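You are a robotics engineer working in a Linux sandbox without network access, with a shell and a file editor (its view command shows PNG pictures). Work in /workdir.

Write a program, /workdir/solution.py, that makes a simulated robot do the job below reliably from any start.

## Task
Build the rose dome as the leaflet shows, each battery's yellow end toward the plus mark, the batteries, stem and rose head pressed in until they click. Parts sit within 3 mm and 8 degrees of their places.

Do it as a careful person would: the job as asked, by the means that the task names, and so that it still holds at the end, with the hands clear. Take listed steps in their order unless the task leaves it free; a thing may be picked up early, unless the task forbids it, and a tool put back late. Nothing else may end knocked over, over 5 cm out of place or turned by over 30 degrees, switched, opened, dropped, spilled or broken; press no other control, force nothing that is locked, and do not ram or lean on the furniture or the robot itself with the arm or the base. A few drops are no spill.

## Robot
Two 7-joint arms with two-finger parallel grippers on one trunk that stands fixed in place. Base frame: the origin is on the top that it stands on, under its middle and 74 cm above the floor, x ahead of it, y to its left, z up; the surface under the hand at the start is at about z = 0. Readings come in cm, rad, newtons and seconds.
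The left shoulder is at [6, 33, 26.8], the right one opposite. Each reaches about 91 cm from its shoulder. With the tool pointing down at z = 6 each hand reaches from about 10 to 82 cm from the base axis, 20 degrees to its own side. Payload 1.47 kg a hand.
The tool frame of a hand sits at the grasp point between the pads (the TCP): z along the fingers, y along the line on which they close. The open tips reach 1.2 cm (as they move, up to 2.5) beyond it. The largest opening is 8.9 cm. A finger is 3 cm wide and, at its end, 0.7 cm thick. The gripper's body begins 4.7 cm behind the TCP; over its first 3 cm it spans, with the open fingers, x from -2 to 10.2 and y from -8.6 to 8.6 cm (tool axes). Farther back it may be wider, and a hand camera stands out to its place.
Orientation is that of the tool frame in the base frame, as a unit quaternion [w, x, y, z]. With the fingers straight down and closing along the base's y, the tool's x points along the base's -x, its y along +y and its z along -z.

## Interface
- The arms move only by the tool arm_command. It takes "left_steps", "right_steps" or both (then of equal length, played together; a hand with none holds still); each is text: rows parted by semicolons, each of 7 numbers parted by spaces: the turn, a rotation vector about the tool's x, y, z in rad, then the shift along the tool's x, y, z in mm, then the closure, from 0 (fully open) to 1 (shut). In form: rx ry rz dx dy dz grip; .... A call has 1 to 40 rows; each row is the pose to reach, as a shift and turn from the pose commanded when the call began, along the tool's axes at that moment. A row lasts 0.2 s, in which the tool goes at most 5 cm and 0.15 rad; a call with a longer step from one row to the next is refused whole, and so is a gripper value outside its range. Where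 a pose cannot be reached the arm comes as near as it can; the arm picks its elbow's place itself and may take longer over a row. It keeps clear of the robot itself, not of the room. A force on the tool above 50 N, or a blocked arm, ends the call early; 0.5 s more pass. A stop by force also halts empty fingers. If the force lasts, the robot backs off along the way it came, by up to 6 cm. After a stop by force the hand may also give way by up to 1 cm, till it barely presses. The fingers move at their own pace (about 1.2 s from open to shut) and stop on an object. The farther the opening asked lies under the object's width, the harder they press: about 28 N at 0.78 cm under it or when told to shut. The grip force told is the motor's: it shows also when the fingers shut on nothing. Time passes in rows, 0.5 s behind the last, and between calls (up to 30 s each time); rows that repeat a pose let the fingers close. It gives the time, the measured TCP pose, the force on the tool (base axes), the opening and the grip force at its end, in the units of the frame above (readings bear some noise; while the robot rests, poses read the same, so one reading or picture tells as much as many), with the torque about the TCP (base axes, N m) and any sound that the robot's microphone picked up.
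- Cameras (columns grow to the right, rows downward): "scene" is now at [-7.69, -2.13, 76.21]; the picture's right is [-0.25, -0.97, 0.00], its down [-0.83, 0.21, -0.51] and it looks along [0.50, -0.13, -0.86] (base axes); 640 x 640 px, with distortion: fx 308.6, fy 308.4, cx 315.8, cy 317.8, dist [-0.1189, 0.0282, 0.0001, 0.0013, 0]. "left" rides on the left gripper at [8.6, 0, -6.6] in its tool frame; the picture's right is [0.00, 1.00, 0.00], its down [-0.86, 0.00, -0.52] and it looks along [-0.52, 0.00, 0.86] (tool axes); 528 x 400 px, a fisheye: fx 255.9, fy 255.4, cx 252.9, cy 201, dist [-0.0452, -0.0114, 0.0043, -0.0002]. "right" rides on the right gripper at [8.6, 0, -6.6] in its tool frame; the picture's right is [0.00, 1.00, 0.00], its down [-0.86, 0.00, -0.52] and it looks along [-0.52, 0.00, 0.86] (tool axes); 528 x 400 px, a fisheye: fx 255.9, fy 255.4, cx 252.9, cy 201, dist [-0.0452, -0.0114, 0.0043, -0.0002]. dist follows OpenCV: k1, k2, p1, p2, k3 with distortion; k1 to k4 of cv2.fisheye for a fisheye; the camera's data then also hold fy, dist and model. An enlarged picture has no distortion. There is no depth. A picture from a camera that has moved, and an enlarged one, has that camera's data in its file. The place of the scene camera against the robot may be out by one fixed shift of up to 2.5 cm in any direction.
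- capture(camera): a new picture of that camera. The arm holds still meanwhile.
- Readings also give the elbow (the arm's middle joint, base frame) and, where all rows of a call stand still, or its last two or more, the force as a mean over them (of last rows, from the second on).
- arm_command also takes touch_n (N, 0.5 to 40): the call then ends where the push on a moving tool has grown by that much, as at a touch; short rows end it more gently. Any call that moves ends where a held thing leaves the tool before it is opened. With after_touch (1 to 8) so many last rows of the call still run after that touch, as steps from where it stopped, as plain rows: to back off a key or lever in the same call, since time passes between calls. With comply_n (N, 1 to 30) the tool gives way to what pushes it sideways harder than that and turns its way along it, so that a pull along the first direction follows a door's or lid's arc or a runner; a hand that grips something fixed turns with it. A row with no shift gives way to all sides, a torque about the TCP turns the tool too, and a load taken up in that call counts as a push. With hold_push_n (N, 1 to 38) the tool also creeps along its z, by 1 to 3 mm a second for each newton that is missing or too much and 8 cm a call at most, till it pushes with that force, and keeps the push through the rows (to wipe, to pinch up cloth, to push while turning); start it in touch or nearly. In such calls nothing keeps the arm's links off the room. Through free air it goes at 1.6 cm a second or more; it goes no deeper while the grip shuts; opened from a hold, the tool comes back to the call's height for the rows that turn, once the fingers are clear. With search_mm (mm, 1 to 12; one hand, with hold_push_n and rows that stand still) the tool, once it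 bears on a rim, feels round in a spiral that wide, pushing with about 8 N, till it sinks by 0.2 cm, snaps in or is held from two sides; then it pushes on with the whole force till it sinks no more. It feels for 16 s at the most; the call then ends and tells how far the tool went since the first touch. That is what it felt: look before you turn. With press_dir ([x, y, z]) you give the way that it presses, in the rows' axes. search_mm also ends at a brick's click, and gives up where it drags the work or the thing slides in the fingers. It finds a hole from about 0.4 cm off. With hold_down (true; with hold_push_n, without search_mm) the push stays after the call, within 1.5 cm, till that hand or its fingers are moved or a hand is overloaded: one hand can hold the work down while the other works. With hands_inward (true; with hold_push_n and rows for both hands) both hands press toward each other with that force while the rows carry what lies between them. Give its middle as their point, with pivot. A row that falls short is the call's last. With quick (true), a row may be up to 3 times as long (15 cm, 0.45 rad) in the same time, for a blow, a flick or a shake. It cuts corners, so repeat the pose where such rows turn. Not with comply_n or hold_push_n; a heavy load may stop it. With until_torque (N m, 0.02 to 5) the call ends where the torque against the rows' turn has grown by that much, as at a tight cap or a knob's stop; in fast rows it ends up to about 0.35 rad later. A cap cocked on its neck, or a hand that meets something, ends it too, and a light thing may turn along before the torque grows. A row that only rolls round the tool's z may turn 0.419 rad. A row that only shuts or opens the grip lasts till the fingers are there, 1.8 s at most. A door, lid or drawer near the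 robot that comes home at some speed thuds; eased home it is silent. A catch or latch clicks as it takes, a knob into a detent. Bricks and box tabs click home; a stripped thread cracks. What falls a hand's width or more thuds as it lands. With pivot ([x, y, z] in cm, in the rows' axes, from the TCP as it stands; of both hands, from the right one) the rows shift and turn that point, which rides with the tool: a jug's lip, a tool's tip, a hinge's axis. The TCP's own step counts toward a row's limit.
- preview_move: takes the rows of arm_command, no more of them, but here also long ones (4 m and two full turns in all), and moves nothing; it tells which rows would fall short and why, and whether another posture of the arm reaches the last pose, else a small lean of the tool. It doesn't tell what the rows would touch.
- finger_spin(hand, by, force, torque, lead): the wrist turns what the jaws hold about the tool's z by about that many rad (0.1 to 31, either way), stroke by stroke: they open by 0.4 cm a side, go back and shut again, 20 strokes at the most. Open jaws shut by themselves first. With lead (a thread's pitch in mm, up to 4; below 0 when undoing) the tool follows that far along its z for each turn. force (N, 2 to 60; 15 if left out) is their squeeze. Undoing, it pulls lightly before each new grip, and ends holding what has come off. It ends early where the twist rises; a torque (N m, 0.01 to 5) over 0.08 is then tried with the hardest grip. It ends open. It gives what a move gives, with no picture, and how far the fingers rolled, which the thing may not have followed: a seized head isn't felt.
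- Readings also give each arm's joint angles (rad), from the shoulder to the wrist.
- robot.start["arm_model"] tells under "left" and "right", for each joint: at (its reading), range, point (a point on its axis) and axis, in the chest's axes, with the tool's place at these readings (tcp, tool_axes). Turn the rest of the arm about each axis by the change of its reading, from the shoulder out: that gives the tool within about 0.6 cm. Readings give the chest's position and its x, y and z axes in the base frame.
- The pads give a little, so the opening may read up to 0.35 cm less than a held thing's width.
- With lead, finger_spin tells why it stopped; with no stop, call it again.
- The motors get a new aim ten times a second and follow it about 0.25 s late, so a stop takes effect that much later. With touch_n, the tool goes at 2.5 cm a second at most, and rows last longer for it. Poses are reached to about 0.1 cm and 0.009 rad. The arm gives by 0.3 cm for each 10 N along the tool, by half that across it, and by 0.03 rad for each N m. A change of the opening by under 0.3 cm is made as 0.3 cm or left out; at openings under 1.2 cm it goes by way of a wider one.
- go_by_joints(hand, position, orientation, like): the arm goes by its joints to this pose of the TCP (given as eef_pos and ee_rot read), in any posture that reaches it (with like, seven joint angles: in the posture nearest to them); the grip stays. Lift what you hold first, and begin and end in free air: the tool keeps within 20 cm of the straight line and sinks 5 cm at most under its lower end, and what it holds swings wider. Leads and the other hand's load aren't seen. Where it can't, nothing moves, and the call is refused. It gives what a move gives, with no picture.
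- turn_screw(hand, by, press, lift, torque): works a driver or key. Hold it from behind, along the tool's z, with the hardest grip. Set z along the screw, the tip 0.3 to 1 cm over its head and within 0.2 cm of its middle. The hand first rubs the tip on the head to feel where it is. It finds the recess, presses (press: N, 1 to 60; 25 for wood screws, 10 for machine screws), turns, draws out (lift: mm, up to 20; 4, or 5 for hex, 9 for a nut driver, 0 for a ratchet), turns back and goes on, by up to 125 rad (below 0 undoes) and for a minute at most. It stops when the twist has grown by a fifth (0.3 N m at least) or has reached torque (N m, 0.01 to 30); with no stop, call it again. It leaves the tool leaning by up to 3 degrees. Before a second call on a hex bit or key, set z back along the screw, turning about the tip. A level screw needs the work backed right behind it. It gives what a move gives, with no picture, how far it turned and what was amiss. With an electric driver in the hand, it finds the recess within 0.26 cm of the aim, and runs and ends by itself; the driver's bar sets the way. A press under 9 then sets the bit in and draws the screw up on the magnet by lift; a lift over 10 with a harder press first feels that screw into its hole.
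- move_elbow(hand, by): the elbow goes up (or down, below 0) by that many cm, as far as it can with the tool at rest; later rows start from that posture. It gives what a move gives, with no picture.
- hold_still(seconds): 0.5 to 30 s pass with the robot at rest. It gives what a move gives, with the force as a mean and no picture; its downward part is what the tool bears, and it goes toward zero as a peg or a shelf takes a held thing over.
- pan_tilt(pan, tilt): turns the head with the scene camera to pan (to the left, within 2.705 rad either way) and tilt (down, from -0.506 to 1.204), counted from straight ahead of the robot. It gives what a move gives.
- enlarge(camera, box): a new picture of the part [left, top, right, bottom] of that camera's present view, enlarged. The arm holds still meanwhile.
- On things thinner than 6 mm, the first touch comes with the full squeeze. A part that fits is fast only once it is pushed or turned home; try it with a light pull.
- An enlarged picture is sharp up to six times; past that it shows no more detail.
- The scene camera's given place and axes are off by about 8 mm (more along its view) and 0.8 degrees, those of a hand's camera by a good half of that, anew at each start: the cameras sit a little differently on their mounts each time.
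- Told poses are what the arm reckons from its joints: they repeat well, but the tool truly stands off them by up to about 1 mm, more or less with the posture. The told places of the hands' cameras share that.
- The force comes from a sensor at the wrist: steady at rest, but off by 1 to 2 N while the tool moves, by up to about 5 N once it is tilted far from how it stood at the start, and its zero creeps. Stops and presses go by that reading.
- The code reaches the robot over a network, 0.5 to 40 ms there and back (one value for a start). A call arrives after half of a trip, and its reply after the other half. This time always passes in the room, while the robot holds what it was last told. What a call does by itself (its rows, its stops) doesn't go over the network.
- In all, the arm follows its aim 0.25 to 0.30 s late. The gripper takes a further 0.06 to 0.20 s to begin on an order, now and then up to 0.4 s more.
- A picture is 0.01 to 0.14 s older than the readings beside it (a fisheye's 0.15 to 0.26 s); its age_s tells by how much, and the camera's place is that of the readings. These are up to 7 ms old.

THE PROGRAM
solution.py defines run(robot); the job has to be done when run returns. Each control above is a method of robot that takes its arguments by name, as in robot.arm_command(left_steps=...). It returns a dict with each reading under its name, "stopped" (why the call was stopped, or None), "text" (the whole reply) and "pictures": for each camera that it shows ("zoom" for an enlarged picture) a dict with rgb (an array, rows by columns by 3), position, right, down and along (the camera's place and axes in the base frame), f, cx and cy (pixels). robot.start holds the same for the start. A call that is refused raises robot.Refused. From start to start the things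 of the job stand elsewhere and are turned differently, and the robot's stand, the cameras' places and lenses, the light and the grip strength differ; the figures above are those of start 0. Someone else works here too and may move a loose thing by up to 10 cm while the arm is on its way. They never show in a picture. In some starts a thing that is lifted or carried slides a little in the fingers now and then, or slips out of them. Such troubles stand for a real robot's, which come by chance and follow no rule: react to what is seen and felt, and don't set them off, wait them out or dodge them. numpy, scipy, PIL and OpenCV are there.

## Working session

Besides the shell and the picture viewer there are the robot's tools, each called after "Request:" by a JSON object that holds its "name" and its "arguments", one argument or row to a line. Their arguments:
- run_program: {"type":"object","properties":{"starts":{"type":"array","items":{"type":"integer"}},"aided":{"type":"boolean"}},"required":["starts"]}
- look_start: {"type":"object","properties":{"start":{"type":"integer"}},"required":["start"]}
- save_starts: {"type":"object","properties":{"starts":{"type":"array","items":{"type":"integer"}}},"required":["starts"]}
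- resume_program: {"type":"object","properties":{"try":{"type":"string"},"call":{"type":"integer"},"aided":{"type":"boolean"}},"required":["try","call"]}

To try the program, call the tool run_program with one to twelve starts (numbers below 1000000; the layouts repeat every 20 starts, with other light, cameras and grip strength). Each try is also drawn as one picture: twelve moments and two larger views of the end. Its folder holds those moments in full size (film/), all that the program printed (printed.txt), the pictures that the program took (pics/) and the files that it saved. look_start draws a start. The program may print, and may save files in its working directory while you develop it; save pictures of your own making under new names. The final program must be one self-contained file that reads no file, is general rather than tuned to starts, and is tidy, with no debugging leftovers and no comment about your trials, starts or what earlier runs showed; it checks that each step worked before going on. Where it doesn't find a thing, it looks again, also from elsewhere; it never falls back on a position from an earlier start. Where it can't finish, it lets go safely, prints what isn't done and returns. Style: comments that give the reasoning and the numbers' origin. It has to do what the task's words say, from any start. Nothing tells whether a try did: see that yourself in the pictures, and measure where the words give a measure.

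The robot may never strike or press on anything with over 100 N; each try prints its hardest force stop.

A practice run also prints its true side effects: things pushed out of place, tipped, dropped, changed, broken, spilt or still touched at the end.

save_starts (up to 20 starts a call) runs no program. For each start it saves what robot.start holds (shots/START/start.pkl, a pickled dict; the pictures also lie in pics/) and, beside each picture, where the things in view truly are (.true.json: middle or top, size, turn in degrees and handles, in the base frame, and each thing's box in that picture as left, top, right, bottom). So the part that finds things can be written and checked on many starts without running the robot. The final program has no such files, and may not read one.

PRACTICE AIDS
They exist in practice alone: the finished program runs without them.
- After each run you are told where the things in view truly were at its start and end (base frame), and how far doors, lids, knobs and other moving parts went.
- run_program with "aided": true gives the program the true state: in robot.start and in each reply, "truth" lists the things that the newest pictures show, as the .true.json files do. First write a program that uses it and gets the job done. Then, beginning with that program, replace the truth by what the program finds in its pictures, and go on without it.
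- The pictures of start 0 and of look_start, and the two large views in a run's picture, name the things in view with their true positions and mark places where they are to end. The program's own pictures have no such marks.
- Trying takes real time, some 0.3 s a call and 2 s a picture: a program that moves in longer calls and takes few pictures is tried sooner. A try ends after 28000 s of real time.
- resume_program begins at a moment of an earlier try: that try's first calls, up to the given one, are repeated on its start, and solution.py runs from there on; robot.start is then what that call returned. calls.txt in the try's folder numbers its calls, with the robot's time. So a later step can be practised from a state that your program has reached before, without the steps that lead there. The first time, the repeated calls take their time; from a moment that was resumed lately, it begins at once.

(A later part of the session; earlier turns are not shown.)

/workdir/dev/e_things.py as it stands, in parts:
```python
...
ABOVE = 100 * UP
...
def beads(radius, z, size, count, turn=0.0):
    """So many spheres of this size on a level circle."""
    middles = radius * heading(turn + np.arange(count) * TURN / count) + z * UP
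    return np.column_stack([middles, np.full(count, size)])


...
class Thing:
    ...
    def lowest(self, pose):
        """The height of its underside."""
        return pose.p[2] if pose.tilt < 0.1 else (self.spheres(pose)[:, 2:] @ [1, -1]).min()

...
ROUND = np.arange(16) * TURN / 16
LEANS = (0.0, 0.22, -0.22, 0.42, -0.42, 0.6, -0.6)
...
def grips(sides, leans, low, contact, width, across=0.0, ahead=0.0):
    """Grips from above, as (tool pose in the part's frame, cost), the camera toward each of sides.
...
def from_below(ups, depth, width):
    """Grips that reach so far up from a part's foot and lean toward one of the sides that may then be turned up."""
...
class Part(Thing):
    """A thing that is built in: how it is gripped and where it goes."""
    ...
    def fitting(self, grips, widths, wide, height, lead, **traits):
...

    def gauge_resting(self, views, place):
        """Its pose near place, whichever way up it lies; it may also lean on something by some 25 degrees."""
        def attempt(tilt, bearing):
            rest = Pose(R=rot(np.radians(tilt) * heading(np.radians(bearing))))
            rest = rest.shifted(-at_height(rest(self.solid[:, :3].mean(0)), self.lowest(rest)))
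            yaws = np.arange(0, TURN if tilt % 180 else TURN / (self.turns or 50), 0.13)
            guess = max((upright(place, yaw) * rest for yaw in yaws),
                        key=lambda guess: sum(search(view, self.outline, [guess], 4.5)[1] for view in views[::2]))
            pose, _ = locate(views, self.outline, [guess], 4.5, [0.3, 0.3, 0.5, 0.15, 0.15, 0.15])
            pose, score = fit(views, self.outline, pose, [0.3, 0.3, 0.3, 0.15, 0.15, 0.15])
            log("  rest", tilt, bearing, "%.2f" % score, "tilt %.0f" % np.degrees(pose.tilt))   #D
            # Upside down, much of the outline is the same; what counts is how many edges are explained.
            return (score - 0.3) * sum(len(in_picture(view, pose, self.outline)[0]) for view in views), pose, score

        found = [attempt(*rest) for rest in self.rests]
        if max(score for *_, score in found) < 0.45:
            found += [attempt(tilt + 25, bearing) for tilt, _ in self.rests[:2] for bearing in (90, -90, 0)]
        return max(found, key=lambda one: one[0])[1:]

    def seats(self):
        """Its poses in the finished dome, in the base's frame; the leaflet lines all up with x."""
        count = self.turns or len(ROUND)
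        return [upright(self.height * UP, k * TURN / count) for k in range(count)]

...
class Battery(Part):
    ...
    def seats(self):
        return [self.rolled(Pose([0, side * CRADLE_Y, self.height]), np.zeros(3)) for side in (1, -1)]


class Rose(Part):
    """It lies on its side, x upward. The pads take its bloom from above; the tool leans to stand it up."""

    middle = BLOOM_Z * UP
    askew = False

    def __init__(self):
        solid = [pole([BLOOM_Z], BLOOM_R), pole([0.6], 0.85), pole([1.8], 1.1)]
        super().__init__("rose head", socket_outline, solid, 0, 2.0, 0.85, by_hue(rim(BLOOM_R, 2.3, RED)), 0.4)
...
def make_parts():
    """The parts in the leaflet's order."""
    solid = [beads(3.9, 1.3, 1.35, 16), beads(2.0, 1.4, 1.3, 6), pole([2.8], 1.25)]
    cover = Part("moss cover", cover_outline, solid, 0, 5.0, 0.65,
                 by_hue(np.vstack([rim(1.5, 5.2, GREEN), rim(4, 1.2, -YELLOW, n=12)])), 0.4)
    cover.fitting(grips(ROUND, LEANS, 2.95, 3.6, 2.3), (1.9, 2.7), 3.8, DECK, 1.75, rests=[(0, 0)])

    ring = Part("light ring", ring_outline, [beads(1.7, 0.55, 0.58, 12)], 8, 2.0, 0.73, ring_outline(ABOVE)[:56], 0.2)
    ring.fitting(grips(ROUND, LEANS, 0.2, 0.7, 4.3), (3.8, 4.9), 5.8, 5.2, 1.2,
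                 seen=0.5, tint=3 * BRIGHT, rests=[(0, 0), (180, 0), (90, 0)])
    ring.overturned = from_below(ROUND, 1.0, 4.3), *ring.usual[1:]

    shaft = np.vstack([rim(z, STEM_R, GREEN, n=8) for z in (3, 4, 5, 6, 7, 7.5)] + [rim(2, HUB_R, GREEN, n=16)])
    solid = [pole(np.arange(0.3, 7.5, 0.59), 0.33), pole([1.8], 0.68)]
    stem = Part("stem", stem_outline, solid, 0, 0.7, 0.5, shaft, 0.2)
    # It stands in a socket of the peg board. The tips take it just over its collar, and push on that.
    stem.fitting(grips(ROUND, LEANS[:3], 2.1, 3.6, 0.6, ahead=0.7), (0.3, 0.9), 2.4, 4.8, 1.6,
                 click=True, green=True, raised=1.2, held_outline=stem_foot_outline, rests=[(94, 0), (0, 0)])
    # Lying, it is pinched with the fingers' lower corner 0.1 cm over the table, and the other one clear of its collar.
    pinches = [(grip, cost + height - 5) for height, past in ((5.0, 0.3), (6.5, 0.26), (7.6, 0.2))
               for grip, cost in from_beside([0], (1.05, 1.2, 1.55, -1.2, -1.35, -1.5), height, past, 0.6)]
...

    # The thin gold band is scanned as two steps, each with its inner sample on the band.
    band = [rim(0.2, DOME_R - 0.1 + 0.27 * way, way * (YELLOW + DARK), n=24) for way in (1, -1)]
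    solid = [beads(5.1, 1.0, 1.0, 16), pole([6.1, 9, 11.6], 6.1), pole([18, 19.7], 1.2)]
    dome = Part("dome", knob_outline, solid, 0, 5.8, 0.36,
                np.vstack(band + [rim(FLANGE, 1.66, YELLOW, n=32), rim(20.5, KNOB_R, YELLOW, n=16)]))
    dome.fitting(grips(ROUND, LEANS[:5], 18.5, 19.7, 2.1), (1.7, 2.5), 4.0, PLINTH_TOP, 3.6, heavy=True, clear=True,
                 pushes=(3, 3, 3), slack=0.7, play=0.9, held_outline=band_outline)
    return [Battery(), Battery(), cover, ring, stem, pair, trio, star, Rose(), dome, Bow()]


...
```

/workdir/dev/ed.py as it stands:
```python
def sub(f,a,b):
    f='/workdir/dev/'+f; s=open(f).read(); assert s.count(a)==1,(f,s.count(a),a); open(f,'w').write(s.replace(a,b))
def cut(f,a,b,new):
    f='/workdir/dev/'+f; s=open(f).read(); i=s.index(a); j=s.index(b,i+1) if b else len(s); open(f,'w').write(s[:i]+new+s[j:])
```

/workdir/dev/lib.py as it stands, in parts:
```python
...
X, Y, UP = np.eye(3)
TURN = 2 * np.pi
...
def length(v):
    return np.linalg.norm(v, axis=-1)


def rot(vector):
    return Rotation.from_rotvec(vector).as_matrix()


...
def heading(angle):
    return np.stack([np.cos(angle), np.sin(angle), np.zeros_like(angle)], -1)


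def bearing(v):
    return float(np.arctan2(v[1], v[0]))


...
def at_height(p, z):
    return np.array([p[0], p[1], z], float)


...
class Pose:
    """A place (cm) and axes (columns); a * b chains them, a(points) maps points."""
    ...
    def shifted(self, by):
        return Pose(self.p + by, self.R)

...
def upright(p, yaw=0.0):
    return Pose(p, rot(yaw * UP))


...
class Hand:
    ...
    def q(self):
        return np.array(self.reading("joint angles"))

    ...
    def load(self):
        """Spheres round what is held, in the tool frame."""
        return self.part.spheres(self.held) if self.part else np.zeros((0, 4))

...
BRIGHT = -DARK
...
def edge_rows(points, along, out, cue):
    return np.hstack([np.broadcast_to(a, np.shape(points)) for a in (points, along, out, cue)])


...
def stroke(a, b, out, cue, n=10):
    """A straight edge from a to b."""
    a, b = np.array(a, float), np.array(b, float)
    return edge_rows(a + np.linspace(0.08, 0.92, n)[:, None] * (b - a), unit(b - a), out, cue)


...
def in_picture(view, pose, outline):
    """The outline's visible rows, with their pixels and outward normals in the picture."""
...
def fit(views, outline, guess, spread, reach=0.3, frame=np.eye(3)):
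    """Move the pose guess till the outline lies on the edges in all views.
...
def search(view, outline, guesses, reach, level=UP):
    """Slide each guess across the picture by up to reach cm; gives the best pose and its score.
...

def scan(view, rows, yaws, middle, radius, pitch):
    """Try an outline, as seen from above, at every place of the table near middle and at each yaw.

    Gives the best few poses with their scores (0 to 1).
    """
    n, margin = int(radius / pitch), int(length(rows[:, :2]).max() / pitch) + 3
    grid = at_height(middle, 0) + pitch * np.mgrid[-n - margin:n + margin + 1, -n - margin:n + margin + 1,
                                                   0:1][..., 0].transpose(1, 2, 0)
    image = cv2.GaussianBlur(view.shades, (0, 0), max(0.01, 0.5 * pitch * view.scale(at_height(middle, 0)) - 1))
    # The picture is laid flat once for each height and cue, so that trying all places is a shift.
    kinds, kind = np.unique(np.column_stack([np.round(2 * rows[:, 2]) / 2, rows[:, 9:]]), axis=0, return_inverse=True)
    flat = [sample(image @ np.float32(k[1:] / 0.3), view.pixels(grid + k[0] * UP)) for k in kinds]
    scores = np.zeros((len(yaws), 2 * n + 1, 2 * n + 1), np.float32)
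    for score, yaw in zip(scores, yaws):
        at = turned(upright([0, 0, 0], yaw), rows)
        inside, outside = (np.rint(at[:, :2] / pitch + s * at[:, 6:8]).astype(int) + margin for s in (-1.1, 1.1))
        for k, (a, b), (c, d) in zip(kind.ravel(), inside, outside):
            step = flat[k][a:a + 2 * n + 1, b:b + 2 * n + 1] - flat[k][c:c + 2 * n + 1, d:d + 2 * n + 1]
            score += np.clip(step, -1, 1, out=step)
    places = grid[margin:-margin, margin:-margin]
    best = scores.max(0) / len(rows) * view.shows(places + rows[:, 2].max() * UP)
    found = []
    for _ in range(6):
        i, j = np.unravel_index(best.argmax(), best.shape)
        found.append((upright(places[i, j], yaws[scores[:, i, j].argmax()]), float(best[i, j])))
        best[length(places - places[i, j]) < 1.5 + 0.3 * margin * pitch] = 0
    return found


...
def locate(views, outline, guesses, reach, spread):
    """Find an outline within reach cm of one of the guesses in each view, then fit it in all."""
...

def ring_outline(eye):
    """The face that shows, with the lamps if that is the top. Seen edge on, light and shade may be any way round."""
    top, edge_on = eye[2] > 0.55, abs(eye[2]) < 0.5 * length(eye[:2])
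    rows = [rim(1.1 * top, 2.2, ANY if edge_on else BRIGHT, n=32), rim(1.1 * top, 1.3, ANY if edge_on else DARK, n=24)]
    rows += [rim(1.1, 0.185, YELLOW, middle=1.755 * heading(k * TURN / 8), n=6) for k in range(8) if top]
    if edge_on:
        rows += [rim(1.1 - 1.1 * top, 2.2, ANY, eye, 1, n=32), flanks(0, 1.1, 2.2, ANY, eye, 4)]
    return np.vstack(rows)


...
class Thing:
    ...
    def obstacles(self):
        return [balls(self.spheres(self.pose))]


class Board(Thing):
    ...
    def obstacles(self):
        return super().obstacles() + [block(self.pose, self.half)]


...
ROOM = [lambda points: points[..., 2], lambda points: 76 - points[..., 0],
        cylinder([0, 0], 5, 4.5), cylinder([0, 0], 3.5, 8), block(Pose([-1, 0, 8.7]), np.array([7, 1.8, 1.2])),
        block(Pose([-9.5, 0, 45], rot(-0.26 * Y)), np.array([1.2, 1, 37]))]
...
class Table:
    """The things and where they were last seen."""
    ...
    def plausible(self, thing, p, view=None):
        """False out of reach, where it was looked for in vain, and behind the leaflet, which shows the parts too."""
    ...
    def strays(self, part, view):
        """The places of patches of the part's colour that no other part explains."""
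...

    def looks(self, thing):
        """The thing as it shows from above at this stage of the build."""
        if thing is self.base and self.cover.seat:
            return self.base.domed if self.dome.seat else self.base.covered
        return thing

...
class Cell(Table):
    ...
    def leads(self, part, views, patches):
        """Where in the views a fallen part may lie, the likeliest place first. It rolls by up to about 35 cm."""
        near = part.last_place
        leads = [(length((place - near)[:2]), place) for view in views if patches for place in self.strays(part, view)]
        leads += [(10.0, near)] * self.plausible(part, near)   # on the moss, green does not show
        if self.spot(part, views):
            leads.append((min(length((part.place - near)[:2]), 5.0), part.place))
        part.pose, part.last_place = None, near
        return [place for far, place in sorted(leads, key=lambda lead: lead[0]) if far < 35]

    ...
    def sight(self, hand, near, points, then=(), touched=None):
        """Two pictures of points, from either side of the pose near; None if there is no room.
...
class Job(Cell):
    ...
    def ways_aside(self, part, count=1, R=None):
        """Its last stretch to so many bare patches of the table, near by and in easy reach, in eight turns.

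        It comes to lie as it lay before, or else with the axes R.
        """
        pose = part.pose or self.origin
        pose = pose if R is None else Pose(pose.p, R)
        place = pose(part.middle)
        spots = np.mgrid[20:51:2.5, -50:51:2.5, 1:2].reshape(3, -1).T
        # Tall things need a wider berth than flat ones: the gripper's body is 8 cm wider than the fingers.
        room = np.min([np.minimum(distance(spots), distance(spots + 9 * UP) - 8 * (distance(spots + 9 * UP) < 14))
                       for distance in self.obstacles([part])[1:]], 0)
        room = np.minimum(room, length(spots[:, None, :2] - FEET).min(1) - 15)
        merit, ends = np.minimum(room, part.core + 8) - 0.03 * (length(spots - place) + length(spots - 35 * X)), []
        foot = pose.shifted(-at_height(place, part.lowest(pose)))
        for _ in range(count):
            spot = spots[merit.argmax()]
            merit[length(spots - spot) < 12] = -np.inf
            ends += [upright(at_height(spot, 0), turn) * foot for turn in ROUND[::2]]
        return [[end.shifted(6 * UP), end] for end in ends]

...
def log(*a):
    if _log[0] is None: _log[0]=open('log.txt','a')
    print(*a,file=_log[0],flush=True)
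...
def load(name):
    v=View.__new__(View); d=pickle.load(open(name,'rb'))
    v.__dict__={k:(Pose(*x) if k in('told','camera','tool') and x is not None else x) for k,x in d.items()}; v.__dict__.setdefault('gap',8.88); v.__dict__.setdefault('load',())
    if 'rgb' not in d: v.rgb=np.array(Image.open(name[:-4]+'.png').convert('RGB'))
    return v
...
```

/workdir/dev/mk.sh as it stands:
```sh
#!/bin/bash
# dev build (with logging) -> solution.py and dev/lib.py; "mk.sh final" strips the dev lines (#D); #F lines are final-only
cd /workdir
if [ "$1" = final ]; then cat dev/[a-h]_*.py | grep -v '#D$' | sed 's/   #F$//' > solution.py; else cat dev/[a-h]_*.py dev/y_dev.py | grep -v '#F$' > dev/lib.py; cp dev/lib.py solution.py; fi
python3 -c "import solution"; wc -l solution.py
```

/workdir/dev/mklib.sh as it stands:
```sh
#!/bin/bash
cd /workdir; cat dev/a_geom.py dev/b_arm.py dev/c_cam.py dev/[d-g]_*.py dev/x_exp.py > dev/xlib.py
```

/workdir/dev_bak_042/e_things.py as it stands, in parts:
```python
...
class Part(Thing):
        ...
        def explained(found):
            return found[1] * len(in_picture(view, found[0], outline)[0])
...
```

```bash
cd /workdir && cat > /tmp/ed1.py <<'EOF'
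import sys; sys.path.insert(0,'dev')
from ed import *
sub('d_parts.py','''def ring_outline(eye):
    """The face that shows, with the lamps if that is the top. Seen edge on, light and shade may be any way round."""
    top, edge_on = eye[2] > 0.55, abs(eye[2]) < 0.5 * length(eye[:2])
''','''def ring_outline(eye, standing=False):
    """The face that shows, with the lamps if that is the top. On edge, light and shade may be any way round."""
    top, edge_on = eye[2] > 0.55, standing or abs(eye[2]) < 0.5 * length(eye[:2])
''')
cut('e_things.py','    def gauge_resting(self, views, place):\n        """Its pose near place','    def seats(self):','''    def weigh(self, views, outline, guess):
        """Gives a fit's merit, pose and score. Upside down much is the same, so it counts the edges explained."""
        pose, score = fit(views, outline, guess, [0.3, 0.3, 0.3, 0.15, 0.15, 0.15])
        return (score - 0.3) * sum(len(in_picture(view, pose, outline)[0]) for view in views), pose, score

    def try_rest(self, views, place, tilt, bearing, outline, reach=4.5):
        """Weigh one of the ways in which it may lie, at its best turn and within reach of place."""
        rest = Pose(R=rot(np.radians(tilt) * heading(np.radians(bearing))))
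        rest = rest.shifted(-at_height(rest(self.solid[:, :3].mean(0)), self.lowest(rest)))
        yaws = np.arange(0, TURN if tilt % 180 else TURN / (self.turns or 50), 0.13)
        guess = max((upright(place, yaw) * rest for yaw in yaws),
                    key=lambda guess: sum(search(view, outline, [guess], reach)[1] for view in views[::2]))
        return self.weigh(views, outline, locate(views, outline, [guess], reach, [0.3, 0.3, 0.5, 0.15, 0.15, 0.15])[0])

    def gauge_resting(self, views, place):
        """Its pose near place, whichever way up it lies; it may also lean on something by some 25 degrees."""
        found = [self.try_rest(views, place, *rest, self.outline) for rest in self.rests]
        if max(score for *_, score in found) < 0.45:
            found += [self.try_rest(views, place, tilt + 25, bearing, self.outline)
                      for tilt, _ in self.rests[:2] for bearing in (90, -90, 0)]
        log("  rests", [(round(m), round(np.degrees(p.tilt)), round(s, 2)) for m, p, s in found])   #D
        return max(found, key=lambda one: one[0])[1:]

''')
sub('e_things.py','''class Rose(Part):''','''class Ring(Part):
    """It may come to stand on its edge, and only its lamps tell its top from its foot."""

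    def __init__(self):
        super().__init__("light ring", ring_outline, [beads(1.7, 0.55, 0.58, 12)], 8, 2.0, 0.73,
                         ring_outline(ABOVE)[:56], 0.2)
        self.fitting(grips(ROUND, LEANS, 0.2, 0.7, 4.3), (3.8, 4.9), 5.8, 5.2, 1.2,
                     seen=0.5, tint=3 * BRIGHT, rests=[(0, 0), (180, 0), (90, 0)])
        self.overturned = from_below(ROUND, 1.0, 4.3), *self.usual[1:]
        # On its edge, it is a pale bar from above.
        arc = 2.2 * (UP + heading(np.linspace(0.4, np.pi - 0.4, 9))[:, [0, 2, 1]])
        ends = [stroke((2.2 * way, -0.4, 2.2), (2.2 * way, 0.4, 2.2), way * X, BRIGHT, 3) for way in (1, -1)]
        self.bar = np.vstack([edge_rows(arc + 0.55 * way * Y, X, way * Y, BRIGHT) for way in (1, -1)] + ends)

    def try_rest(self, views, place, tilt, bearing, outline, reach=4.5):
        if tilt == 90:   # its edges are faint then, and a wide search would take the fingers' for them
            outline, reach = partial(ring_outline, standing=True), 2.0
        _, pose, _ = super().try_rest(views, place, tilt, bearing, outline, reach)
        return max((self.weigh(views, outline, pose * face * Pose(R=rot(turn * UP)))
                    for face in (Pose(), Pose(1.1 * UP, rot(np.pi * X))) for turn in np.arange(4) * TURN / 32),
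                   key=lambda one: one[0])


class Rose(Part):''')
cut('e_things.py','    ring = Part("light ring"','    shaft = np.vstack','')
sub('e_things.py','cover, ring, stem, pair','cover, Ring(), stem, pair')
EOF
python3 /tmp/ed1.py && dev/mk.sh && cat > /tmp/resttest.py <<'EOF'
import sys,glob,pickle,time; sys.path.insert(0,'dev')
import lib
from lib import *
from multiprocessing import Pool
S=pickle.load(open('/tmp/restset.pkl','rb'))
def one(e):
    L=[]; lib.log=lambda *a:L.append(a)
    T=Table(); part=[p for p in T.parts if p.name==e['part']][0]
    views=[load(f) for f in e['files']]; t=np.array(e['true'][0]); rnd=np.random.default_rng(int(e['view'][:3]))
    neg=e['far']>8
    floor=0 if neg else {3.1:1,6.5:4.8,6.6:4.8,2.6:0}.get(t[2],0)
    place=at_height(e['p'],0) if neg else at_height(t[:2]+rnd.normal(size=2)*.6,floor)
    t0=time.process_time(); pose,s=part.gauge_resting(views,place)
    return '%s %s %s old %d %.2f new %d %.2f off %.1f %.0fs %s'%(e['dir'][5:],e['view'],'NEG' if neg else e['true'][1],e['tilt'],e['score'],np.degrees(pose.tilt),s,length(pose(.55*UP)-t),time.process_time()-t0,L[-1][1])
R=[e for e in S if e['part']=='light ring']
todo=[e for e in R if e['far']<4.5]+[e for e in R if e['far']>8 and e['score']>.12][::5]
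with Pool(2) as p:
    for r in p.imap(one,todo): print(r,flush=True)
EOF
OMP_NUM_THREADS=1 timeout 570 python3 /tmp/resttest.py
```

```text
2766 solution.py
048_start1008 086_rest_ring 90 old 176 0.06 new 89 0.61 off 0.1 7s [(-52, 179, 0.07), (-52, 179, 0.07), (109, 90, 0.61)]
048_start1008 101_rest_ring 90 old 180 0.00 new 89 0.56 off 0.1 6s [(-52, 180, 0.0), (-51, 180, 0.0), (91, 90, 0.56)]
048_start1113 008_rest_ring 180 old 180 0.77 new 179 0.78 off 0.2 8s [(108, 180, 0.78), (105, 180, 0.77), (-51, 89, 0.17)]
048_start1113 016_rest_ring 90 old 180 0.00 new 89 0.63 off 0.1 7s [(-60, 177, 0.03), (-41, 180, 0.0), (135, 90, 0.63)]
048_start1113 044_rest_ring 90 old 180 0.00 new 89 0.66 off 0.2 7s [(-54, 175, 0.06), (-41, 180, 0.0), (145, 90, 0.66)]
049_start2108 037_rest_ring 90 old 90 0.52 new 89 0.71 off 0.1 8s [(-43, 178, 0.11), (-41, 176, 0.12), (189, 90, 0.71)]
049_start2108 039_rest_ring 146 old 34 0.34 new 146 0.70 off 0.1 34s [(-30, 173, 0.17), (-28, 172, 0.17), (-37, 82, 0.2), (106, 146, 0.7), (106, 146, 0.7), (105, 146, 0.69), (103, 146, 0.68), (106, 146, 0.7), (103, 146, 0.69)]
049_start2108 056_rest_ring 146 old 34 0.36 new 146 0.72 off 0.1 34s [(-27, 172, 0.18), (-30, 172, 0.16), (-39, 91, 0.19), (112, 146, 0.72), (112, 146, 0.72), (112, 146, 0.72), (110, 146, 0.71), (111, 146, 0.71), (110, 146, 0.71)]
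049_start2111 041_rest_ring 0 old 0 0.63 new 0 0.63 off 0.2 8s [(-49, 174, 0.08), (138, 0, 0.63), (-54, 93, 0.13)]
049_start2310 034_rest_ring 0 old 0 0.93 new 0 0.94 off 0.2 8s [(267, 0, 0.94), (267, 0, 0.94), (-37, 93, 0.18)]
049_start2319 032_rest_ring 180 old 180 0.77 new 179 0.80 off 0.1 8s [(107, 180, 0.78), (112, 180, 0.8), (-53, 95, 0.12)]
049_start2319 035_rest_ring 90 old 173 0.07 new 89 0.57 off 0.1 8s [(-52, 177, 0.07), (-56, 172, 0.05), (97, 90, 0.57)]
049_start2319 049_rest_ring 90 old 92 0.33 new 89 0.69 off 0.1 8s [(-54, 173, 0.06), (-58, 178, 0.04), (140, 90, 0.69)]
049_start2319 061_rest_ring 90 old 178 0.07 new 89 0.70 off 0.1 8s [(-56, 178, 0.05), (-50, 176, 0.08), (142, 90, 0.7)]
049_start2319 077_rest_ring 90 old 90 0.46 new 89 0.69 off 0.0 8s [(-52, 174, 0.07), (-50, 177, 0.08), (161, 90, 0.69)]
049_start2319 082_rest_ring 0 old 0 0.97 new 0 0.97 off 0.1 8s [(278, 0, 0.97), (279, 0, 0.97), (-66, 95, 0.14)]
051_start2504 036_rest_ring 0 old 0 0.90 new 0 0.89 off 0.1 8s [(247, 0, 0.89), (246, 0, 0.89), (-53, 95, 0.15)]
051_start2505 036_rest_ring 0 old 1 0.87 new 0 0.88 off 0.1 8s [(241, 0, 0.88), (241, 0, 0.88), (-62, 90, 0.07)]
051_start2509 039_rest_ring 0 old 0 0.92 new 0 0.94 off 0.2 8s [(265, 0, 0.94), (263, 0, 0.93), (-46, 89, 0.17)]
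054_start2521 047_rest_ring 90 old 152 0.09 new 89 0.64 off 0.1 8s [(-53, 179, 0.06), (-45, 173, 0.1), (154, 90, 0.64)]
054_start2523 036_rest_ring 25 old 26 0.95 new 25 0.95 off 0.1 8s [(271, 26, 0.95), (3, 16, 0.31), (-69, 87, 0.13)]
054_start2525 036_rest_ring 0 old 0 1.00 new 0 1.00 off 0.1 8s [(291, 0, 1.0), (291, 0, 1.0), (-41, 92, 0.17)]
054_start2530 036_rest_ring 23 old 157 0.99 new 23 0.99 off 0.1 35s [(3, 171, 0.32), (2, 172, 0.31), (-9, 93, 0.27), (284, 23, 0.98), (284, 23, 0.98), (281, 23, 0.98), (284, 23, 0.98), (284, 23, 0.99), (281, 23, 0.98)]
054_start2530 050_rest_ring 90 old 155 0.00 new 89 0.65 off 0.1 7s [(-49, 177, 0.08), (-46, 180, 0.0), (157, 90, 0.65)]
054_start2530 097_rest_ring 90 old 151 0.11 new 92 0.31 off 2.9 27s [(-19, 176, 0.05), (-18, 178, 0.05), (1, 93, 0.31), (-18, 156, 0.07), (-39, 157, 0.06), (-17, 156, 0.09), (-19, 153, 0.13), (-21, 152, 0.05), (-19, 153, 0.13)]
054_start2530 101_rest_ring 90 old 155 0.04 new 154 0.13 off 1.1 30s [(-51, 179, 0.07), (-40, 178, 0.02), (-49, 93, 0.06), (-44, 155, 0.12), (-44, 155, 0.12), (-44, 157, 0.1), (-36, 155, 0.13), (-39, 156, 0.12), (-40, 159, 0.11)]
048_start1008 083_rest_ring NEG old 90 0.17 new 101 0.18 off 28.3 35s [(-58, 178, 0.04), (-67, 180, 0.0), (-49, 102, 0.18), (-59, 161, 0.03), (-58, 161, 0.04), (-61, 157, 0.03), (-67, 155, 0.0), (-67, 155, 0.0), (-67, 155, 0.0)]
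048_start1008 117_rest_ring NEG old 179 0.13 new 92 0.23 off 50.5 37s [(-49, 176, 0.07), (-41, 171, 0.11), (-24, 93, 0.23), (-47, 148, 0.08), (-46, 159, 0.09), (-42, 153, 0.09), (-41, 153, 0.09), (-48, 160, 0.08), (-35, 153, 0.11)]
048_start1008 133_rest_ring NEG old 172 0.13 new 163 0.18 off 53.3 35s [(-43, 173, 0.08), (-33, 179, 0.15), (-36, 92, 0.2), (-33, 156, 0.15), (-34, 156, 0.15), (-35, 152, 0.14), (-24, 163, 0.18), (-38, 156, 0.1), (-28, 162, 0.16)]
048_start1008 174_rest_ring NEG old 171 0.20 new 153 0.16 off 51.5 34s [(-38, 172, 0.12), (-42, 172, 0.11), (-31, 87, 0.2), (-32, 154, 0.15), (-32, 153, 0.14), (-28, 154, 0.16), (-29, 157, 0.16), (-28, 153, 0.16), (-28, 156, 0.16)]
048_start1008 203_rest_ring NEG old 172 0.18 new 88 0.26 off 50.2 34s [(-37, 176, 0.1), (-40, 173, 0.12), (-15, 89, 0.26), (-28, 163, 0.16), (-26, 165, 0.17), (-35, 154, 0.14), (-27, 165, 0.16), (-35, 158, 0.14), (-27, 166, 0.16)]
048_start1113 018_rest_ring NEG old 89 0.14 new 154 0.16 off 15.5 36s [(-36, 174, 0.09), (-30, 170, 0.12), (-44, 94, 0.16), (-30, 154, 0.16), (-35, 152, 0.14), (-35, 155, 0.14), (-42, 150, 0.11), (-43, 158, 0.1), (-39, 158, 0.12)]
048_start1113 046_rest_ring NEG old 89 0.24 new 157 0.19 off 17.8 35s [(-34, 177, 0.11), (-23, 175, 0.13), (-31, 88, 0.21), (-17, 158, 0.19), (-25, 159, 0.13), (-28, 149, 0.16), (-29, 153, 0.14), (-27, 152, 0.17), (-21, 158, 0.16)]
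048_start1113 081_rest_ring NEG old 92 0.21 new 89 0.27 off 17.0 36s [(-13, 174, 0.19), (-16, 175, 0.17), (-10, 89, 0.27), (-34, 160, 0.11), (-37, 160, 0.09), (-33, 158, 0.11), (-48, 155, 0.08), (-41, 152, 0.1), (-47, 152, 0.08)]
049_start2108 044_rest_ring NEG old 86 0.18 new 154 0.24 off 21.0 15s [(-45, 177, 0.06), (-43, 175, 0.07), (-8, 91, 0.16), (-6, 149, 0.24), (-23, 155, 0.18), (-11, 155, 0.19), (-10, 151, 0.21), (-6, 154, 0.24), (-14, 151, 0.19)]
049_start2319 054_rest_ring NEG old 90 0.22 new 177 0.05 off 23.2 38s [(-60, 178, 0.03), (-56, 177, 0.05), (-62, 92, 0.13), (-64, 155, 0.02), (-60, 160, 0.03), (-62, 156, 0.02), (-62, 158, 0.02), (-59, 154, 0.04), (-60, 156, 0.03)]
049_start2319 066_rest_ring NEG old 90 0.22 new 91 0.21 off 12.0 28s [(-40, 174, 0.11), (-47, 175, 0.09), (-20, 92, 0.21), (-34, 156, 0.1), (-38, 150, 0.1), (-32, 154, 0.11), (-40, 162, 0.08), (-42, 157, 0.07), (-25, 151, 0.18)]
054_start2530 054_rest_ring NEG old 86 0.18 new 89 0.20 off 19.6 36s [(-61, 178, 0.03), (-60, 178, 0.03), (-37, 90, 0.2), (-62, 153, 0.02), (-59, 154, 0.04), (-62, 153, 0.02), (-58, 152, 0.04), (-57, 152, 0.04), (-58, 152, 0.04)]
054_start2530 091_rest_ring NEG old 85 0.24 new 89 0.27 off 18.4 36s [(-61, 176, 0.03), (-58, 175, 0.04), (-8, 90, 0.27), (-60, 150, 0.03), (-60, 148, 0.03), (-59, 153, 0.03), (-33, 152, 0.05), (-31, 152, 0.05), (-33, 152, 0.05)]
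```

```bash
cd /workdir && grep -n -A8 '^def room_left' dev/b_arm.py && cat > /tmp/ed2.py <<'EOF'
import sys; sys.path.insert(0,'dev')
from ed import *
sub('c_cam.py','def scan(view, rows, yaws, middle, radius, pitch):','def scan(view, rows, yaws, middle, radius, pitch, count=6):')
sub('c_cam.py','''    for _ in range(6):
        i, j = np.unravel''','''    for _ in range(count):
        i, j = np.unravel''')
sub('f_table.py','''    def looks(self, thing):''','''    def edgewise(self, view):
        """Where the ring may stand on its edge: at pale bars with no known thing in the line of sight."""
        known = ROOM[2:] + [distance for thing in self.things if thing.pose and thing not in self.boards
                            for distance in thing.obstacles()]
        places = [pose(2.2 * UP) for pose, score in scan(view, self.ring.bar, ROUND[:12] * 2 / 3, view.camera.p,
                                                         25, 0.2, 30) if score > 0.42]
        sights = [place + np.linspace(-0.05, 0.6, 27)[:, None] * (view.camera.p - place) for place in places]
        return [place for place, sight in zip(places, sights)
                if self.plausible(self.ring, place) and min(distance(sight).min() for distance in known) > 1]

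    def looks(self, thing):''')
sub('g_cell.py','''        leads = [(length((place - near)[:2]), place) for view in views if patches for place in self.strays(part, view)]
''','''        places = [place for view in views if patches for place in self.strays(part, view)]
        places += [place for view in views if part is self.ring for place in self.edgewise(view)]
        leads = [(length((place - near)[:2]), place) for place in places]
''')
EOF
python3 /tmp/ed2.py && dev/mk.sh && cat > /tmp/bartest.py <<'EOF'
import sys,glob,re,pickle,os; sys.path.insert(0,'dev')
import lib
from lib import *
lib.log=lambda *a:None
cases=pickle.load(open('/tmp/findset.pkl','rb'))
def table(d):
    T=Table(); fs=sorted(glob.glob(d+'/cp*.pkl')); f=d+'/cp3.pkl'
    if not os.path.exists(f): return None
    c=pickle.load(open(f,'rb')); P=lambda x:x and Pose(*x)
    for t,(a,b,e) in zip(T.things,c['things']): t.pose,t.seat,t.last_place=P(a),P(b),e
    T.ring.pose=None; return T
seen=set()
for d,v,t in cases:
    T=table(d)
    if T is None: continue
    view=load(f'{d}/v{v}0.pkl'); t=np.array(t)
    key=(d,tuple(view.camera.p.round(0)))
    if key in seen: continue
    seen.add(key)
    L=T.edgewise(view)
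    print(d[5:],v,'off %.0f'%length((view.camera.p-t)[:2]),'HIT' if any(length((p-t)[:2])<1 for p in L) else '   ',[p[:2].round(0).astype(int).tolist() for p in L if length((p-t)[:2])>1])
EOF
python3 /tmp/bartest.py
```

```text
133:def room_left(spheres, obstacles):
134-    """The least free room (n,) between each set of spheres (n, k, 4) and the obstacles."""
135-    least = np.full(len(spheres), 50.0)
136-    for distance in obstacles:
137-        least = np.minimum(least, (distance(spheres[..., :3]) - spheres[..., 3]).min(1))
138-    return least
139-
140-
141-class Hand:
2778 solution.py
049_start2108 033_find off 24 HIT []
049_start2319 034_find off 1 HIT []
049_start2319 042_find off 2 HIT []
049_start2319 048_find off 27 HIT []
049_start2319 065_find off 34     []
049_start2319 072_find off 35     []
049_start2319 076_find off 35     []
054_start2521 046_find off 1 HIT [[7, 71]]
054_start2521 048_find off 7 HIT [[9, 68]]
054_start2521 049_find off 32     []
054_start2521 050_find off 42     []
054_start2521 051_find off 57     []
054_start2521 052_find off 65     []
054_start2521 053_find off 89     []
054_start2521 054_find off 98     []
054_start2521 055_find off 10 HIT []
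054_start2521 056_find off 17     []
054_start2521 057_find off 42     []
054_start2521 059_find off 49     []
054_start2521 062_find off 67     []
054_start2521 064_find off 72     []
054_start2521 065_find off 97     [[26, -19]]
054_start2521 066_find off 106     []
054_start2521 074_find off 89     []
054_start2521 082_find off 66     []
054_start2521 094_find off 98     []
054_start2521 097_find off 1 HIT [[7, 71]]
054_start2521 114_find off 106     []
054_start2521 120_find off 57     []
054_start2521 121_find off 65     []
054_start2521 129_find off 72     []
054_start2530 040_find off 9 HIT []
054_start2530 042_find off 23 HIT []
054_start2530 043_find off 10 HIT []
054_start2530 044_find off 24 HIT []
054_start2530 045_find off 28     []
054_start2530 046_find off 42     []
054_start2530 047_find off 47     []
054_start2530 048_find off 54     []
054_start2530 049_find off 6 HIT []
054_start2530 056_find off 20     [[37, -9]]
054_start2530 071_find off 14 HIT []
054_start2530 075_find off 14 HIT []
054_start2530 095_find off 36     []
054_start2530 100_find off 47     []
054_start2530 118_find off 43     [[54, 49]]
054_start2530 121_find off 46     []
```

```bash
cd /workdir && sed -e "s/^R=.*/R=[e for e in S if e['part']!='light ring']/" -e "s/^todo=.*/todo=[e for e in R if e['far']<5 and e['score']<.45]+[e for e in R if e['far']<4.5 and e['score']>=.45][::8]/" -e "s/floor=0 if neg else .*/floor=0 if t[2]<3 else t[2]-1.5/" /tmp/resttest.py > /tmp/resttest2.py && OMP_NUM_THREADS=1 timeout 570 python3 /tmp/resttest2.py | cut -c1-230; grep -E '^(=====|TROUBLE|TRUE|size up|STOP|SLIP|DROPPED|VERDICT|tipped|turned)' runs/054_start2523/log.txt | cut -c1-200
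```

```text
048_start1008 008_rest_bow 144 old 143 0.43 new 143 0.43 off 0.8 44s [(-42, 3, 0.19), (-43, 173, 0.18), (44, 143, 0.42), (-52, 87, 0.13), (7, 34, 0.32), (-24, 29, 0.23), (-14, 33, 0.26), (-66, 152, 0.09), (-63, 144, 0.11), (45, 14
051_start2402 044_rest_stem 94 old 1 0.14 new 24 0.00 off 2.2 9s [(-56, 96, 0.07), (-60, 1, 0.04), (-27, 119, 0.12), (-54, 120, 0.08), (-56, 120, 0.08), (-47, 25, 0.05), (-2, 25, 0.0), (-47, 26, 0.06)]
051_start2408 046_rest_stem 93 old 95 0.40 new 94 0.41 off 0.2 24s [(16, 95, 0.41), (-57, 3, 0.07), (-6, 123, 0.26), (-5, 123, 0.26), (-14, 123, 0.23), (-46, 27, 0.08), (-41, 23, 0.11), (-42, 23, 0.1)]
051_start2408 065_rest_stem 93 old 94 0.43 new 93 0.51 off 3.0 4s [(52, 94, 0.51), (-64, 0, 0.04)]
051_start2504 121_rest_bow 90 old 152 0.15 new 87 0.24 off 0.5 44s [(-71, 2, 0.11), (-79, 178, 0.08), (-67, 146, 0.1), (-17, 87, 0.24), (-80, 26, 0.07), (-65, 24, 0.12), (-53, 25, 0.15), (-49, 152, 0.15), (-71, 156, 0.08), (-68, 1
051_start2504 122_rest_bow 90 old 154 0.16 new 89 0.39 off 0.7 44s [(-71, 8, 0.11), (-80, 176, 0.08), (-56, 146, 0.14), (26, 90, 0.39), (-57, 33, 0.13), (-64, 27, 0.11), (-72, 29, 0.08), (-46, 153, 0.16), (-45, 154, 0.16), (-61, 1
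051_start2504 143_rest_bow 90 old 152 0.16 new 88 0.22 off 0.5 42s [(-42, 1, 0.14), (-56, 175, 0.14), (-50, 144, 0.14), (-22, 89, 0.22), (-40, 24, 0.13), (-57, 30, 0.09), (-52, 25, 0.15), (-57, 156, 0.13), (-72, 153, 0.09), (-59, 
054_start2523 070_rest_trio 51 old 141 0.29 new 48 0.47 off 0.7 50s [(-70, 8, 0.16), (-48, 173, 0.2), (-88, 52, 0.11), (-67, 24, 0.17), (82, 49, 0.47), (-74, 25, 0.15), (-9, 143, 0.28), (-82, 155, 0.14), (-60, 155, 0.18)]
048_start1008 015_rest_star 178 old 174 0.47 new 174 0.47 off 0.3 10s [(-11, 11, 0.28), (88, 174, 0.47), (-38, 38, 0.22)]
048_start1113 137_rest_bow 0 old 1 0.70 new 0 0.70 off 0.8 12s [(150, 1, 0.7), (84, 179, 0.52), (-79, 148, 0.07), (-66, 91, 0.08)]
049_start2108 081_rest_pair 178 old 177 0.71 new 177 0.71 off 0.3 10s [(65, 4, 0.45), (173, 177, 0.71), (-54, 66, 0.17)]
049_start2108 105_rest_pair 178 old 177 0.58 new 177 0.58 off 0.4 11s [(29, 4, 0.37), (117, 177, 0.58), (-66, 67, 0.11)]
049_start2108 129_rest_pair 178 old 178 0.61 new 177 0.61 off 0.4 11s [(44, 0, 0.41), (131, 178, 0.61), (-66, 64, 0.13)]
049_start2111 011_rest_battery 173 old 1 0.88 new 1 0.88 off 0.2 3s [(126, 2, 0.88)]
049_start2216 040_rest_stem 94 old 94 0.73 new 94 0.78 off 3.4 3s [(119, 94, 0.78), (-47, 6, 0.11)]
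049_start2319 022_rest_cover 24 old 24 0.85 new 24 0.08 off 2.3 8s [(-48, 2, 0.09), (-29, 24, 0.07), (-28, 24, 0.08), (-28, 24, 0.08)]
051_start2401 088_rest_pair 178 old 177 0.63 new 177 0.63 off 0.4 11s [(47, 3, 0.41), (138, 177, 0.63), (-44, 68, 0.19)]
051_start2407 059_rest_pair 66 old 66 0.61 new 66 0.61 off 0.5 11s [(-85, 4, 0.1), (-90, 176, 0.09), (100, 66, 0.61)]
051_start2505 069_rest_trio 180 old 179 0.62 new 178 0.62 off 0.6 11s [(48, 2, 0.4), (163, 179, 0.62), (-67, 52, 0.15)]
051_start2509 083_rest_star 178 old 175 0.59 new 174 0.59 off 0.2 9s [(38, 4, 0.38), (144, 175, 0.59), (-33, 42, 0.23)]
054_start2423 060_rest_pair 71 old 71 0.69 new 70 0.69 off 0.4 11s [(-55, 9, 0.17), (-47, 178, 0.19), (149, 71, 0.69)]
054_start2427 070_rest_pair 178 old 177 0.54 new 176 0.54 off 0.4 11s [(49, 3, 0.42), (101, 177, 0.54), (-68, 67, 0.11)]
054_start2428 084_rest_pair 66 old 66 0.68 new 65 0.68 off 0.4 11s [(-96, 3, 0.07), (-53, 173, 0.17), (134, 66, 0.68)]
054_start2523 140_rest_bow 0 old 0 0.60 new 0 0.60 off 1.0 13s [(111, 0, 0.6), (-75, 177, 0.1), (-37, 147, 0.19), (-66, 86, 0.09)]
===== battery 130.4
===== battery 188.6
===== moss cover 245.1
===== light ring 307.2
DROPPED light ring [42.64  1.61 11.56] [0.68 0.15 0.  ]
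TROUBLE light ring the light ring was dropped
===== light ring 346.3
size up light ring [43.84  2.24  6.  ] tilt 26 score 0.95
TRUE light ring ([44.1, 2.4, 6.5], 25)
===== stem 452.5
SLIP stem [44.68 11.41  8.53] 0.0 22.9 stopped (left hand): the held thing left the tool; the commanded pose is now the measured one
TROUBLE stem the stem has slipped out of the fingers
===== stem 481.4
size up stem [49.41 22.93  0.78] tilt 94 score 0.75
TRUE stem ([49.5, 19.1, 0.5], 94)
STOP [40.88  0.08  9.22] [40.66 -0.09  9.28] [ 1.42  0.68 -0.2   1.94 -1.09  1.46  2.6 ] [-0.63] stopped in row 3 (left hand): it sank and bears again, or is held from two sides; the commanded pose is
===== leaf pair 587.0
===== leaf trio 646.0
DROPPED leaf trio [33.82 53.26  7.7 ] [-0.09  0.49 -0.  ]
TROUBLE leaf trio the leaf trio was dropped
===== leaf trio 679.0
size up leaf trio [37.49 50.74  1.71] tilt 141 score 0.29
size up leaf trio [37.39 50.67  1.62] tilt 149 score 0.30
size up leaf trio [31.55 19.61  2.28] tilt 49 score 0.19
TRUE leaf trio ([37.5, 50.0, 0.9], 51)
TROUBLE leaf trio the leaf trio is nowhere to be seen
===== leaf trio 904.7
size up leaf trio [36.52 49.68  0.5 ] tilt 50 score 0.62
TRUE leaf trio ([37.5, 50.0, 0.9], 51)
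tipped [35.74 48.99  2.81] [0.02 0.04 0.02]
size up leaf trio [36.35 49.54  0.  ] tilt 1 score 0.60
TRUE leaf trio ([36.9, 49.4, 0.9], 0)
===== sepal star 1080.9
DROPPED sepal star [44.37 13.46 10.23] [0.65 0.3  0.  ]
TROUBLE sepal star the sepal star was dropped
===== sepal star 1116.1
size up sepal star [56.57  6.3   1.1 ] tilt 174 score 0.52
TRUE sepal star ([56.6, 6.1, 0.5], 178)
turned over 68.12587927610362 [22.53  5.03  4.7 ]
size up sepal star [20.59  5.72 -0.09] tilt 0 score 0.61
TRUE sepal star ([20.5, 5.9, 0.6], 0)
===== rose head 1313.9
===== dome 1383.8
===== bow 1440.7
DROPPED bow [ 31.86 -17.19   8.64] [ 0.33 -0.36 -0.  ]
TROUBLE bow the bow was dropped
===== bow 1480.1
size up bow [ 31.7  -17.2   -0.16] tilt 0 score 0.60
TRUE bow ([31.9, -17.1, 1.4], 0)
VERDICT cover z4.4 d0.0, ring z5.8 y0, pair z7.8 y0, trio z9.5 y-1, star z11.0 y-1, dome z12.0 d0.1, bow z21.0 y0, stem z8.7 d0.0, head z14.7 d0.1
```

```bash
cd /workdir && cat > /tmp/resttest3.py <<'EOF'
import sys,glob,pickle,time; sys.path.insert(0,'dev')
import lib
from lib import *
from multiprocessing import Pool
S=pickle.load(open('/tmp/restset.pkl','rb'))
def new_try(self, views, place, tilt, bearing, outline, reach=4.5):
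    rest = Pose(R=rot(np.radians(tilt) * heading(np.radians(bearing))))
    rest = rest.shifted(-at_height(rest(self.solid[:, :3].mean(0)), self.lowest(rest)))
    yaws = np.arange(0, TURN if tilt % 180 else TURN / (self.turns or 50), 0.13)
    guesses=[upright(place, yaw) * rest for yaw in yaws]
    sc=np.array([[search(view, outline, [guess], reach)[1] for view in views] for guess in guesses])
    out=[]
    for s in (sc[:,::2].sum(1), sc.sum(1)):
        out.append(self.weigh(views, outline, locate(views, outline, [guesses[s.argmax()]], reach, [0.3, 0.3, 0.5, 0.15, 0.15, 0.15])[0])[2])
    s=sc.sum(1); top=[i for i in np.argsort(-s) if s[i]>=s[i-1] and s[i]>=s[(i+1)%len(s)]][:4]
    out.append([round(self.weigh(views, outline, locate(views, outline, [guesses[i]], reach, [0.3, 0.3, 0.5, 0.15, 0.15, 0.15])[0])[2],2) for i in top])
    return out
def one(e):
    lib.log=lambda *a:None
    T=Table(); part=[p for p in T.parts if p.name==e['part']][0]
    views=[load(f) for f in e['files']]; t=np.array(e['true'][0]); rnd=np.random.default_rng(int(e['view'][:3]))
    place=at_height(t[:2]+rnd.normal(size=2)*1.0,0)
    rest=min(part.rests,key=lambda r:abs(r[0]-e['true'][1]))
    o=new_try(part,views,place,*rest,part.outline)
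    return '%s %s %s old %.2f | %.2f %.2f %s'%(e['dir'][5:],e['view'],e['true'][1],e['score'],*o)
todo=[e for e in S if e['far']<5 and e['part'] in('bow','leaf trio','leaf pair','sepal star') and 40<e['true'][1]<150 and e['true'][0][2]<3]
with Pool(2) as p:
    for r in p.imap(one,todo): print(r,flush=True)
EOF
OMP_NUM_THREADS=1 timeout 570 python3 /tmp/resttest3.py
```

```text
048_start1008 008_rest_bow 144 old 0.43 | 0.43 0.43 [0.43, 0.08, 0.19, 0.15]
048_start1113 125_rest_bow 144 old 0.56 | 0.55 0.55 [0.55, 0.06, 0.08, 0.09]
048_start1113 128_rest_bow 144 old 0.52 | 0.52 0.52 [0.52, 0.18, 0.07, 0.06]
048_start1113 131_rest_bow 144 old 0.52 | 0.52 0.52 [0.52, 0.14, 0.12, 0.08]
048_start1113 134_rest_bow 144 old 0.51 | 0.51 0.51 [0.51, 0.3, 0.17, 0.11]
048_start1113 151_rest_pair 71 old 0.63 | 0.63 0.63 [0.63, 0.09, 0.14, 0.15]
048_start1113 153_rest_pair 71 old 0.63 | 0.63 0.63 [0.63, 0.13, 0.11, 0.16]
048_start1113 155_rest_pair 71 old 0.60 | 0.60 0.60 [0.6, 0.09, 0.1, 0.08]
049_start2111 063_rest_pair 84 old 0.58 | 0.58 0.58 [0.58, 0.21, 0.23, 0.11]
049_start2310 066_rest_trio 49 old 0.56 | 0.11 0.11 [0.11, 0.11, 0.15, 0.12]
049_start2310 102_rest_bow 144 old 0.55 | 0.54 0.54 [0.54, 0.13, 0.1, 0.13]
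049_start2319 139_rest_bow 144 old 0.53 | 0.53 0.53 [0.53, 0.2, 0.08, 0.09]
051_start2401 113_rest_pair 71 old 0.75 | 0.75 0.75 [0.75, 0.22, 0.18, 0.11]
051_start2407 059_rest_pair 66 old 0.61 | 0.61 0.61 [0.61, 0.11, 0.14, 0.1]
051_start2408 084_rest_pair 66 old 0.67 | 0.67 0.67 [0.67, 0.09, 0.12, 0.14]
051_start2504 117_rest_bow 144 old 0.46 | 0.45 0.45 [0.45, 0.16, 0.13, 0.09]
051_start2504 121_rest_bow 90 old 0.15 | 0.24 0.24 [0.24, 0.38, 0.06, 0.07]
051_start2504 122_rest_bow 90 old 0.16 | 0.39 0.39 [0.39, 0.21, 0.27, 0.1]
051_start2504 143_rest_bow 90 old 0.16 | 0.49 0.49 [0.49, 0.26, 0.12, 0.08]
051_start2505 074_rest_trio 51 old 0.58 | 0.09 0.09 [0.09, 0.09, 0.08, 0.1]
054_start2421 058_rest_pair 66 old 0.56 | 0.50 0.50 [0.5, 0.15, 0.17, 0.17]
054_start2423 060_rest_pair 71 old 0.69 | 0.69 0.69 [0.69, 0.67, 0.19, 0.08]
054_start2425 074_rest_pair 71 old 0.59 | 0.59 0.59 [0.59, 0.09, 0.15, 0.16]
054_start2427 075_rest_pair 71 old 0.58 | 0.58 0.58 [0.58, 0.1, 0.09, 0.09]
054_start2428 063_rest_pair 71 old 0.75 | 0.75 0.75 [0.75, 0.12, 0.1, 0.12]
054_start2428 084_rest_pair 66 old 0.68 | 0.68 0.68 [0.68, 0.08, 0.09, 0.09]
054_start2523 070_rest_trio 51 old 0.29 | 0.11 0.14 [0.14, 0.11, 0.11, 0.17]
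054_start2523 090_rest_trio 51 old 0.62 | 0.12 0.12 [0.12, 0.14, 0.14, 0.12]
```

```bash
cd /workdir && cat > /tmp/restdir.py <<'EOF'
import sys,glob,pickle; sys.path.insert(0,'dev')
from lib import *
S=pickle.load(open('/tmp/restset.pkl','rb')); T=Table()
for e in S:
    if e['far']<5 and e['score']>.42 and 15<e['tilt']<165 and e['part'] in('leaf trio','sepal star','leaf pair','bow'):
        p=Pose(*pickle.load(open(f"{e['dir']}/m{e['view']}.pkl",'rb'))[0]); up=p.R.T@UP
        part=[q for q in T.parts if q.name==e['part']][0]
        print(e['dir'][5:],e['view'],e['tilt'],e['true'][1],'up bearing %.0f'%(np.degrees(bearing(up))%(360/part.turns)),'z %.2f lowest %.2f'%(p.p[2],part.lowest(p)))
for part in T.leaves+[T.parts[-1]]:
    for t,b in part.rests[2:]:
        R=rot(np.radians(t)*heading(np.radians(b))); print(part.name,t,b,'up bearing %.0f'%(np.degrees(bearing(R.T@UP))%(360/part.turns)))
EOF
python3 /tmp/restdir.py; grep -h 'TRUE sepal' runs/*/log.txt | awk '{print $NF}' | sort | uniq -c
```

```text
048_start1008 008_rest_bow 143 144 up bearing 90 z 2.58 lowest -0.27
048_start1113 125_rest_bow 144 144 up bearing 90 z 2.53 lowest -0.30
048_start1113 128_rest_bow 143 144 up bearing 89 z 2.52 lowest -0.32
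048_start1113 131_rest_bow 144 144 up bearing 90 z 2.54 lowest -0.26
048_start1113 134_rest_bow 144 144 up bearing 90 z 2.53 lowest -0.29
048_start1113 151_rest_pair 72 71 up bearing 95 z 0.77 lowest -0.25
048_start1113 153_rest_pair 72 71 up bearing 95 z 0.69 lowest -0.33
048_start1113 155_rest_pair 72 71 up bearing 95 z 0.72 lowest -0.30
049_start2111 063_rest_pair 84 84 up bearing 82 z 1.67 lowest 0.25
049_start2310 066_rest_trio 49 49 up bearing 2 z 0.45 lowest -0.49
049_start2310 102_rest_bow 144 144 up bearing 89 z 2.42 lowest -0.40
049_start2319 139_rest_bow 144 144 up bearing 90 z 2.47 lowest -0.37
051_start2401 113_rest_pair 71 71 up bearing 96 z 0.68 lowest -0.35
051_start2407 059_rest_pair 66 66 up bearing 97 z 0.62 lowest -0.33
051_start2408 084_rest_pair 67 66 up bearing 96 z 0.61 lowest -0.32
051_start2504 117_rest_bow 144 144 up bearing 89 z 2.50 lowest -0.31
051_start2505 074_rest_trio 51 51 up bearing 120 z 0.48 lowest -0.47
054_start2421 058_rest_pair 66 66 up bearing 97 z 0.63 lowest -0.31
054_start2423 060_rest_pair 71 71 up bearing 97 z 0.64 lowest -0.41
054_start2425 074_rest_pair 71 71 up bearing 97 z 0.63 lowest -0.45
054_start2427 075_rest_pair 71 71 up bearing 96 z 0.60 lowest -0.44
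054_start2428 063_rest_pair 70 71 up bearing 97 z 0.64 lowest -0.42
054_start2428 084_rest_pair 66 66 up bearing 96 z 0.52 lowest -0.40
054_start2523 090_rest_trio 50 51 up bearing 1 z 0.50 lowest -0.44
leaf pair 71 0.0 up bearing 90
leaf trio 51 -30.000000000000007 up bearing 60
sepal star 49 -54.0 up bearing 36
bow 144 0 up bearing 90
bow 90 155 up bearing 65
      1 -0.1186075784098751
      1 -1.6053621255230845
      7 0)
      4 1.2]}
      8 178)
```

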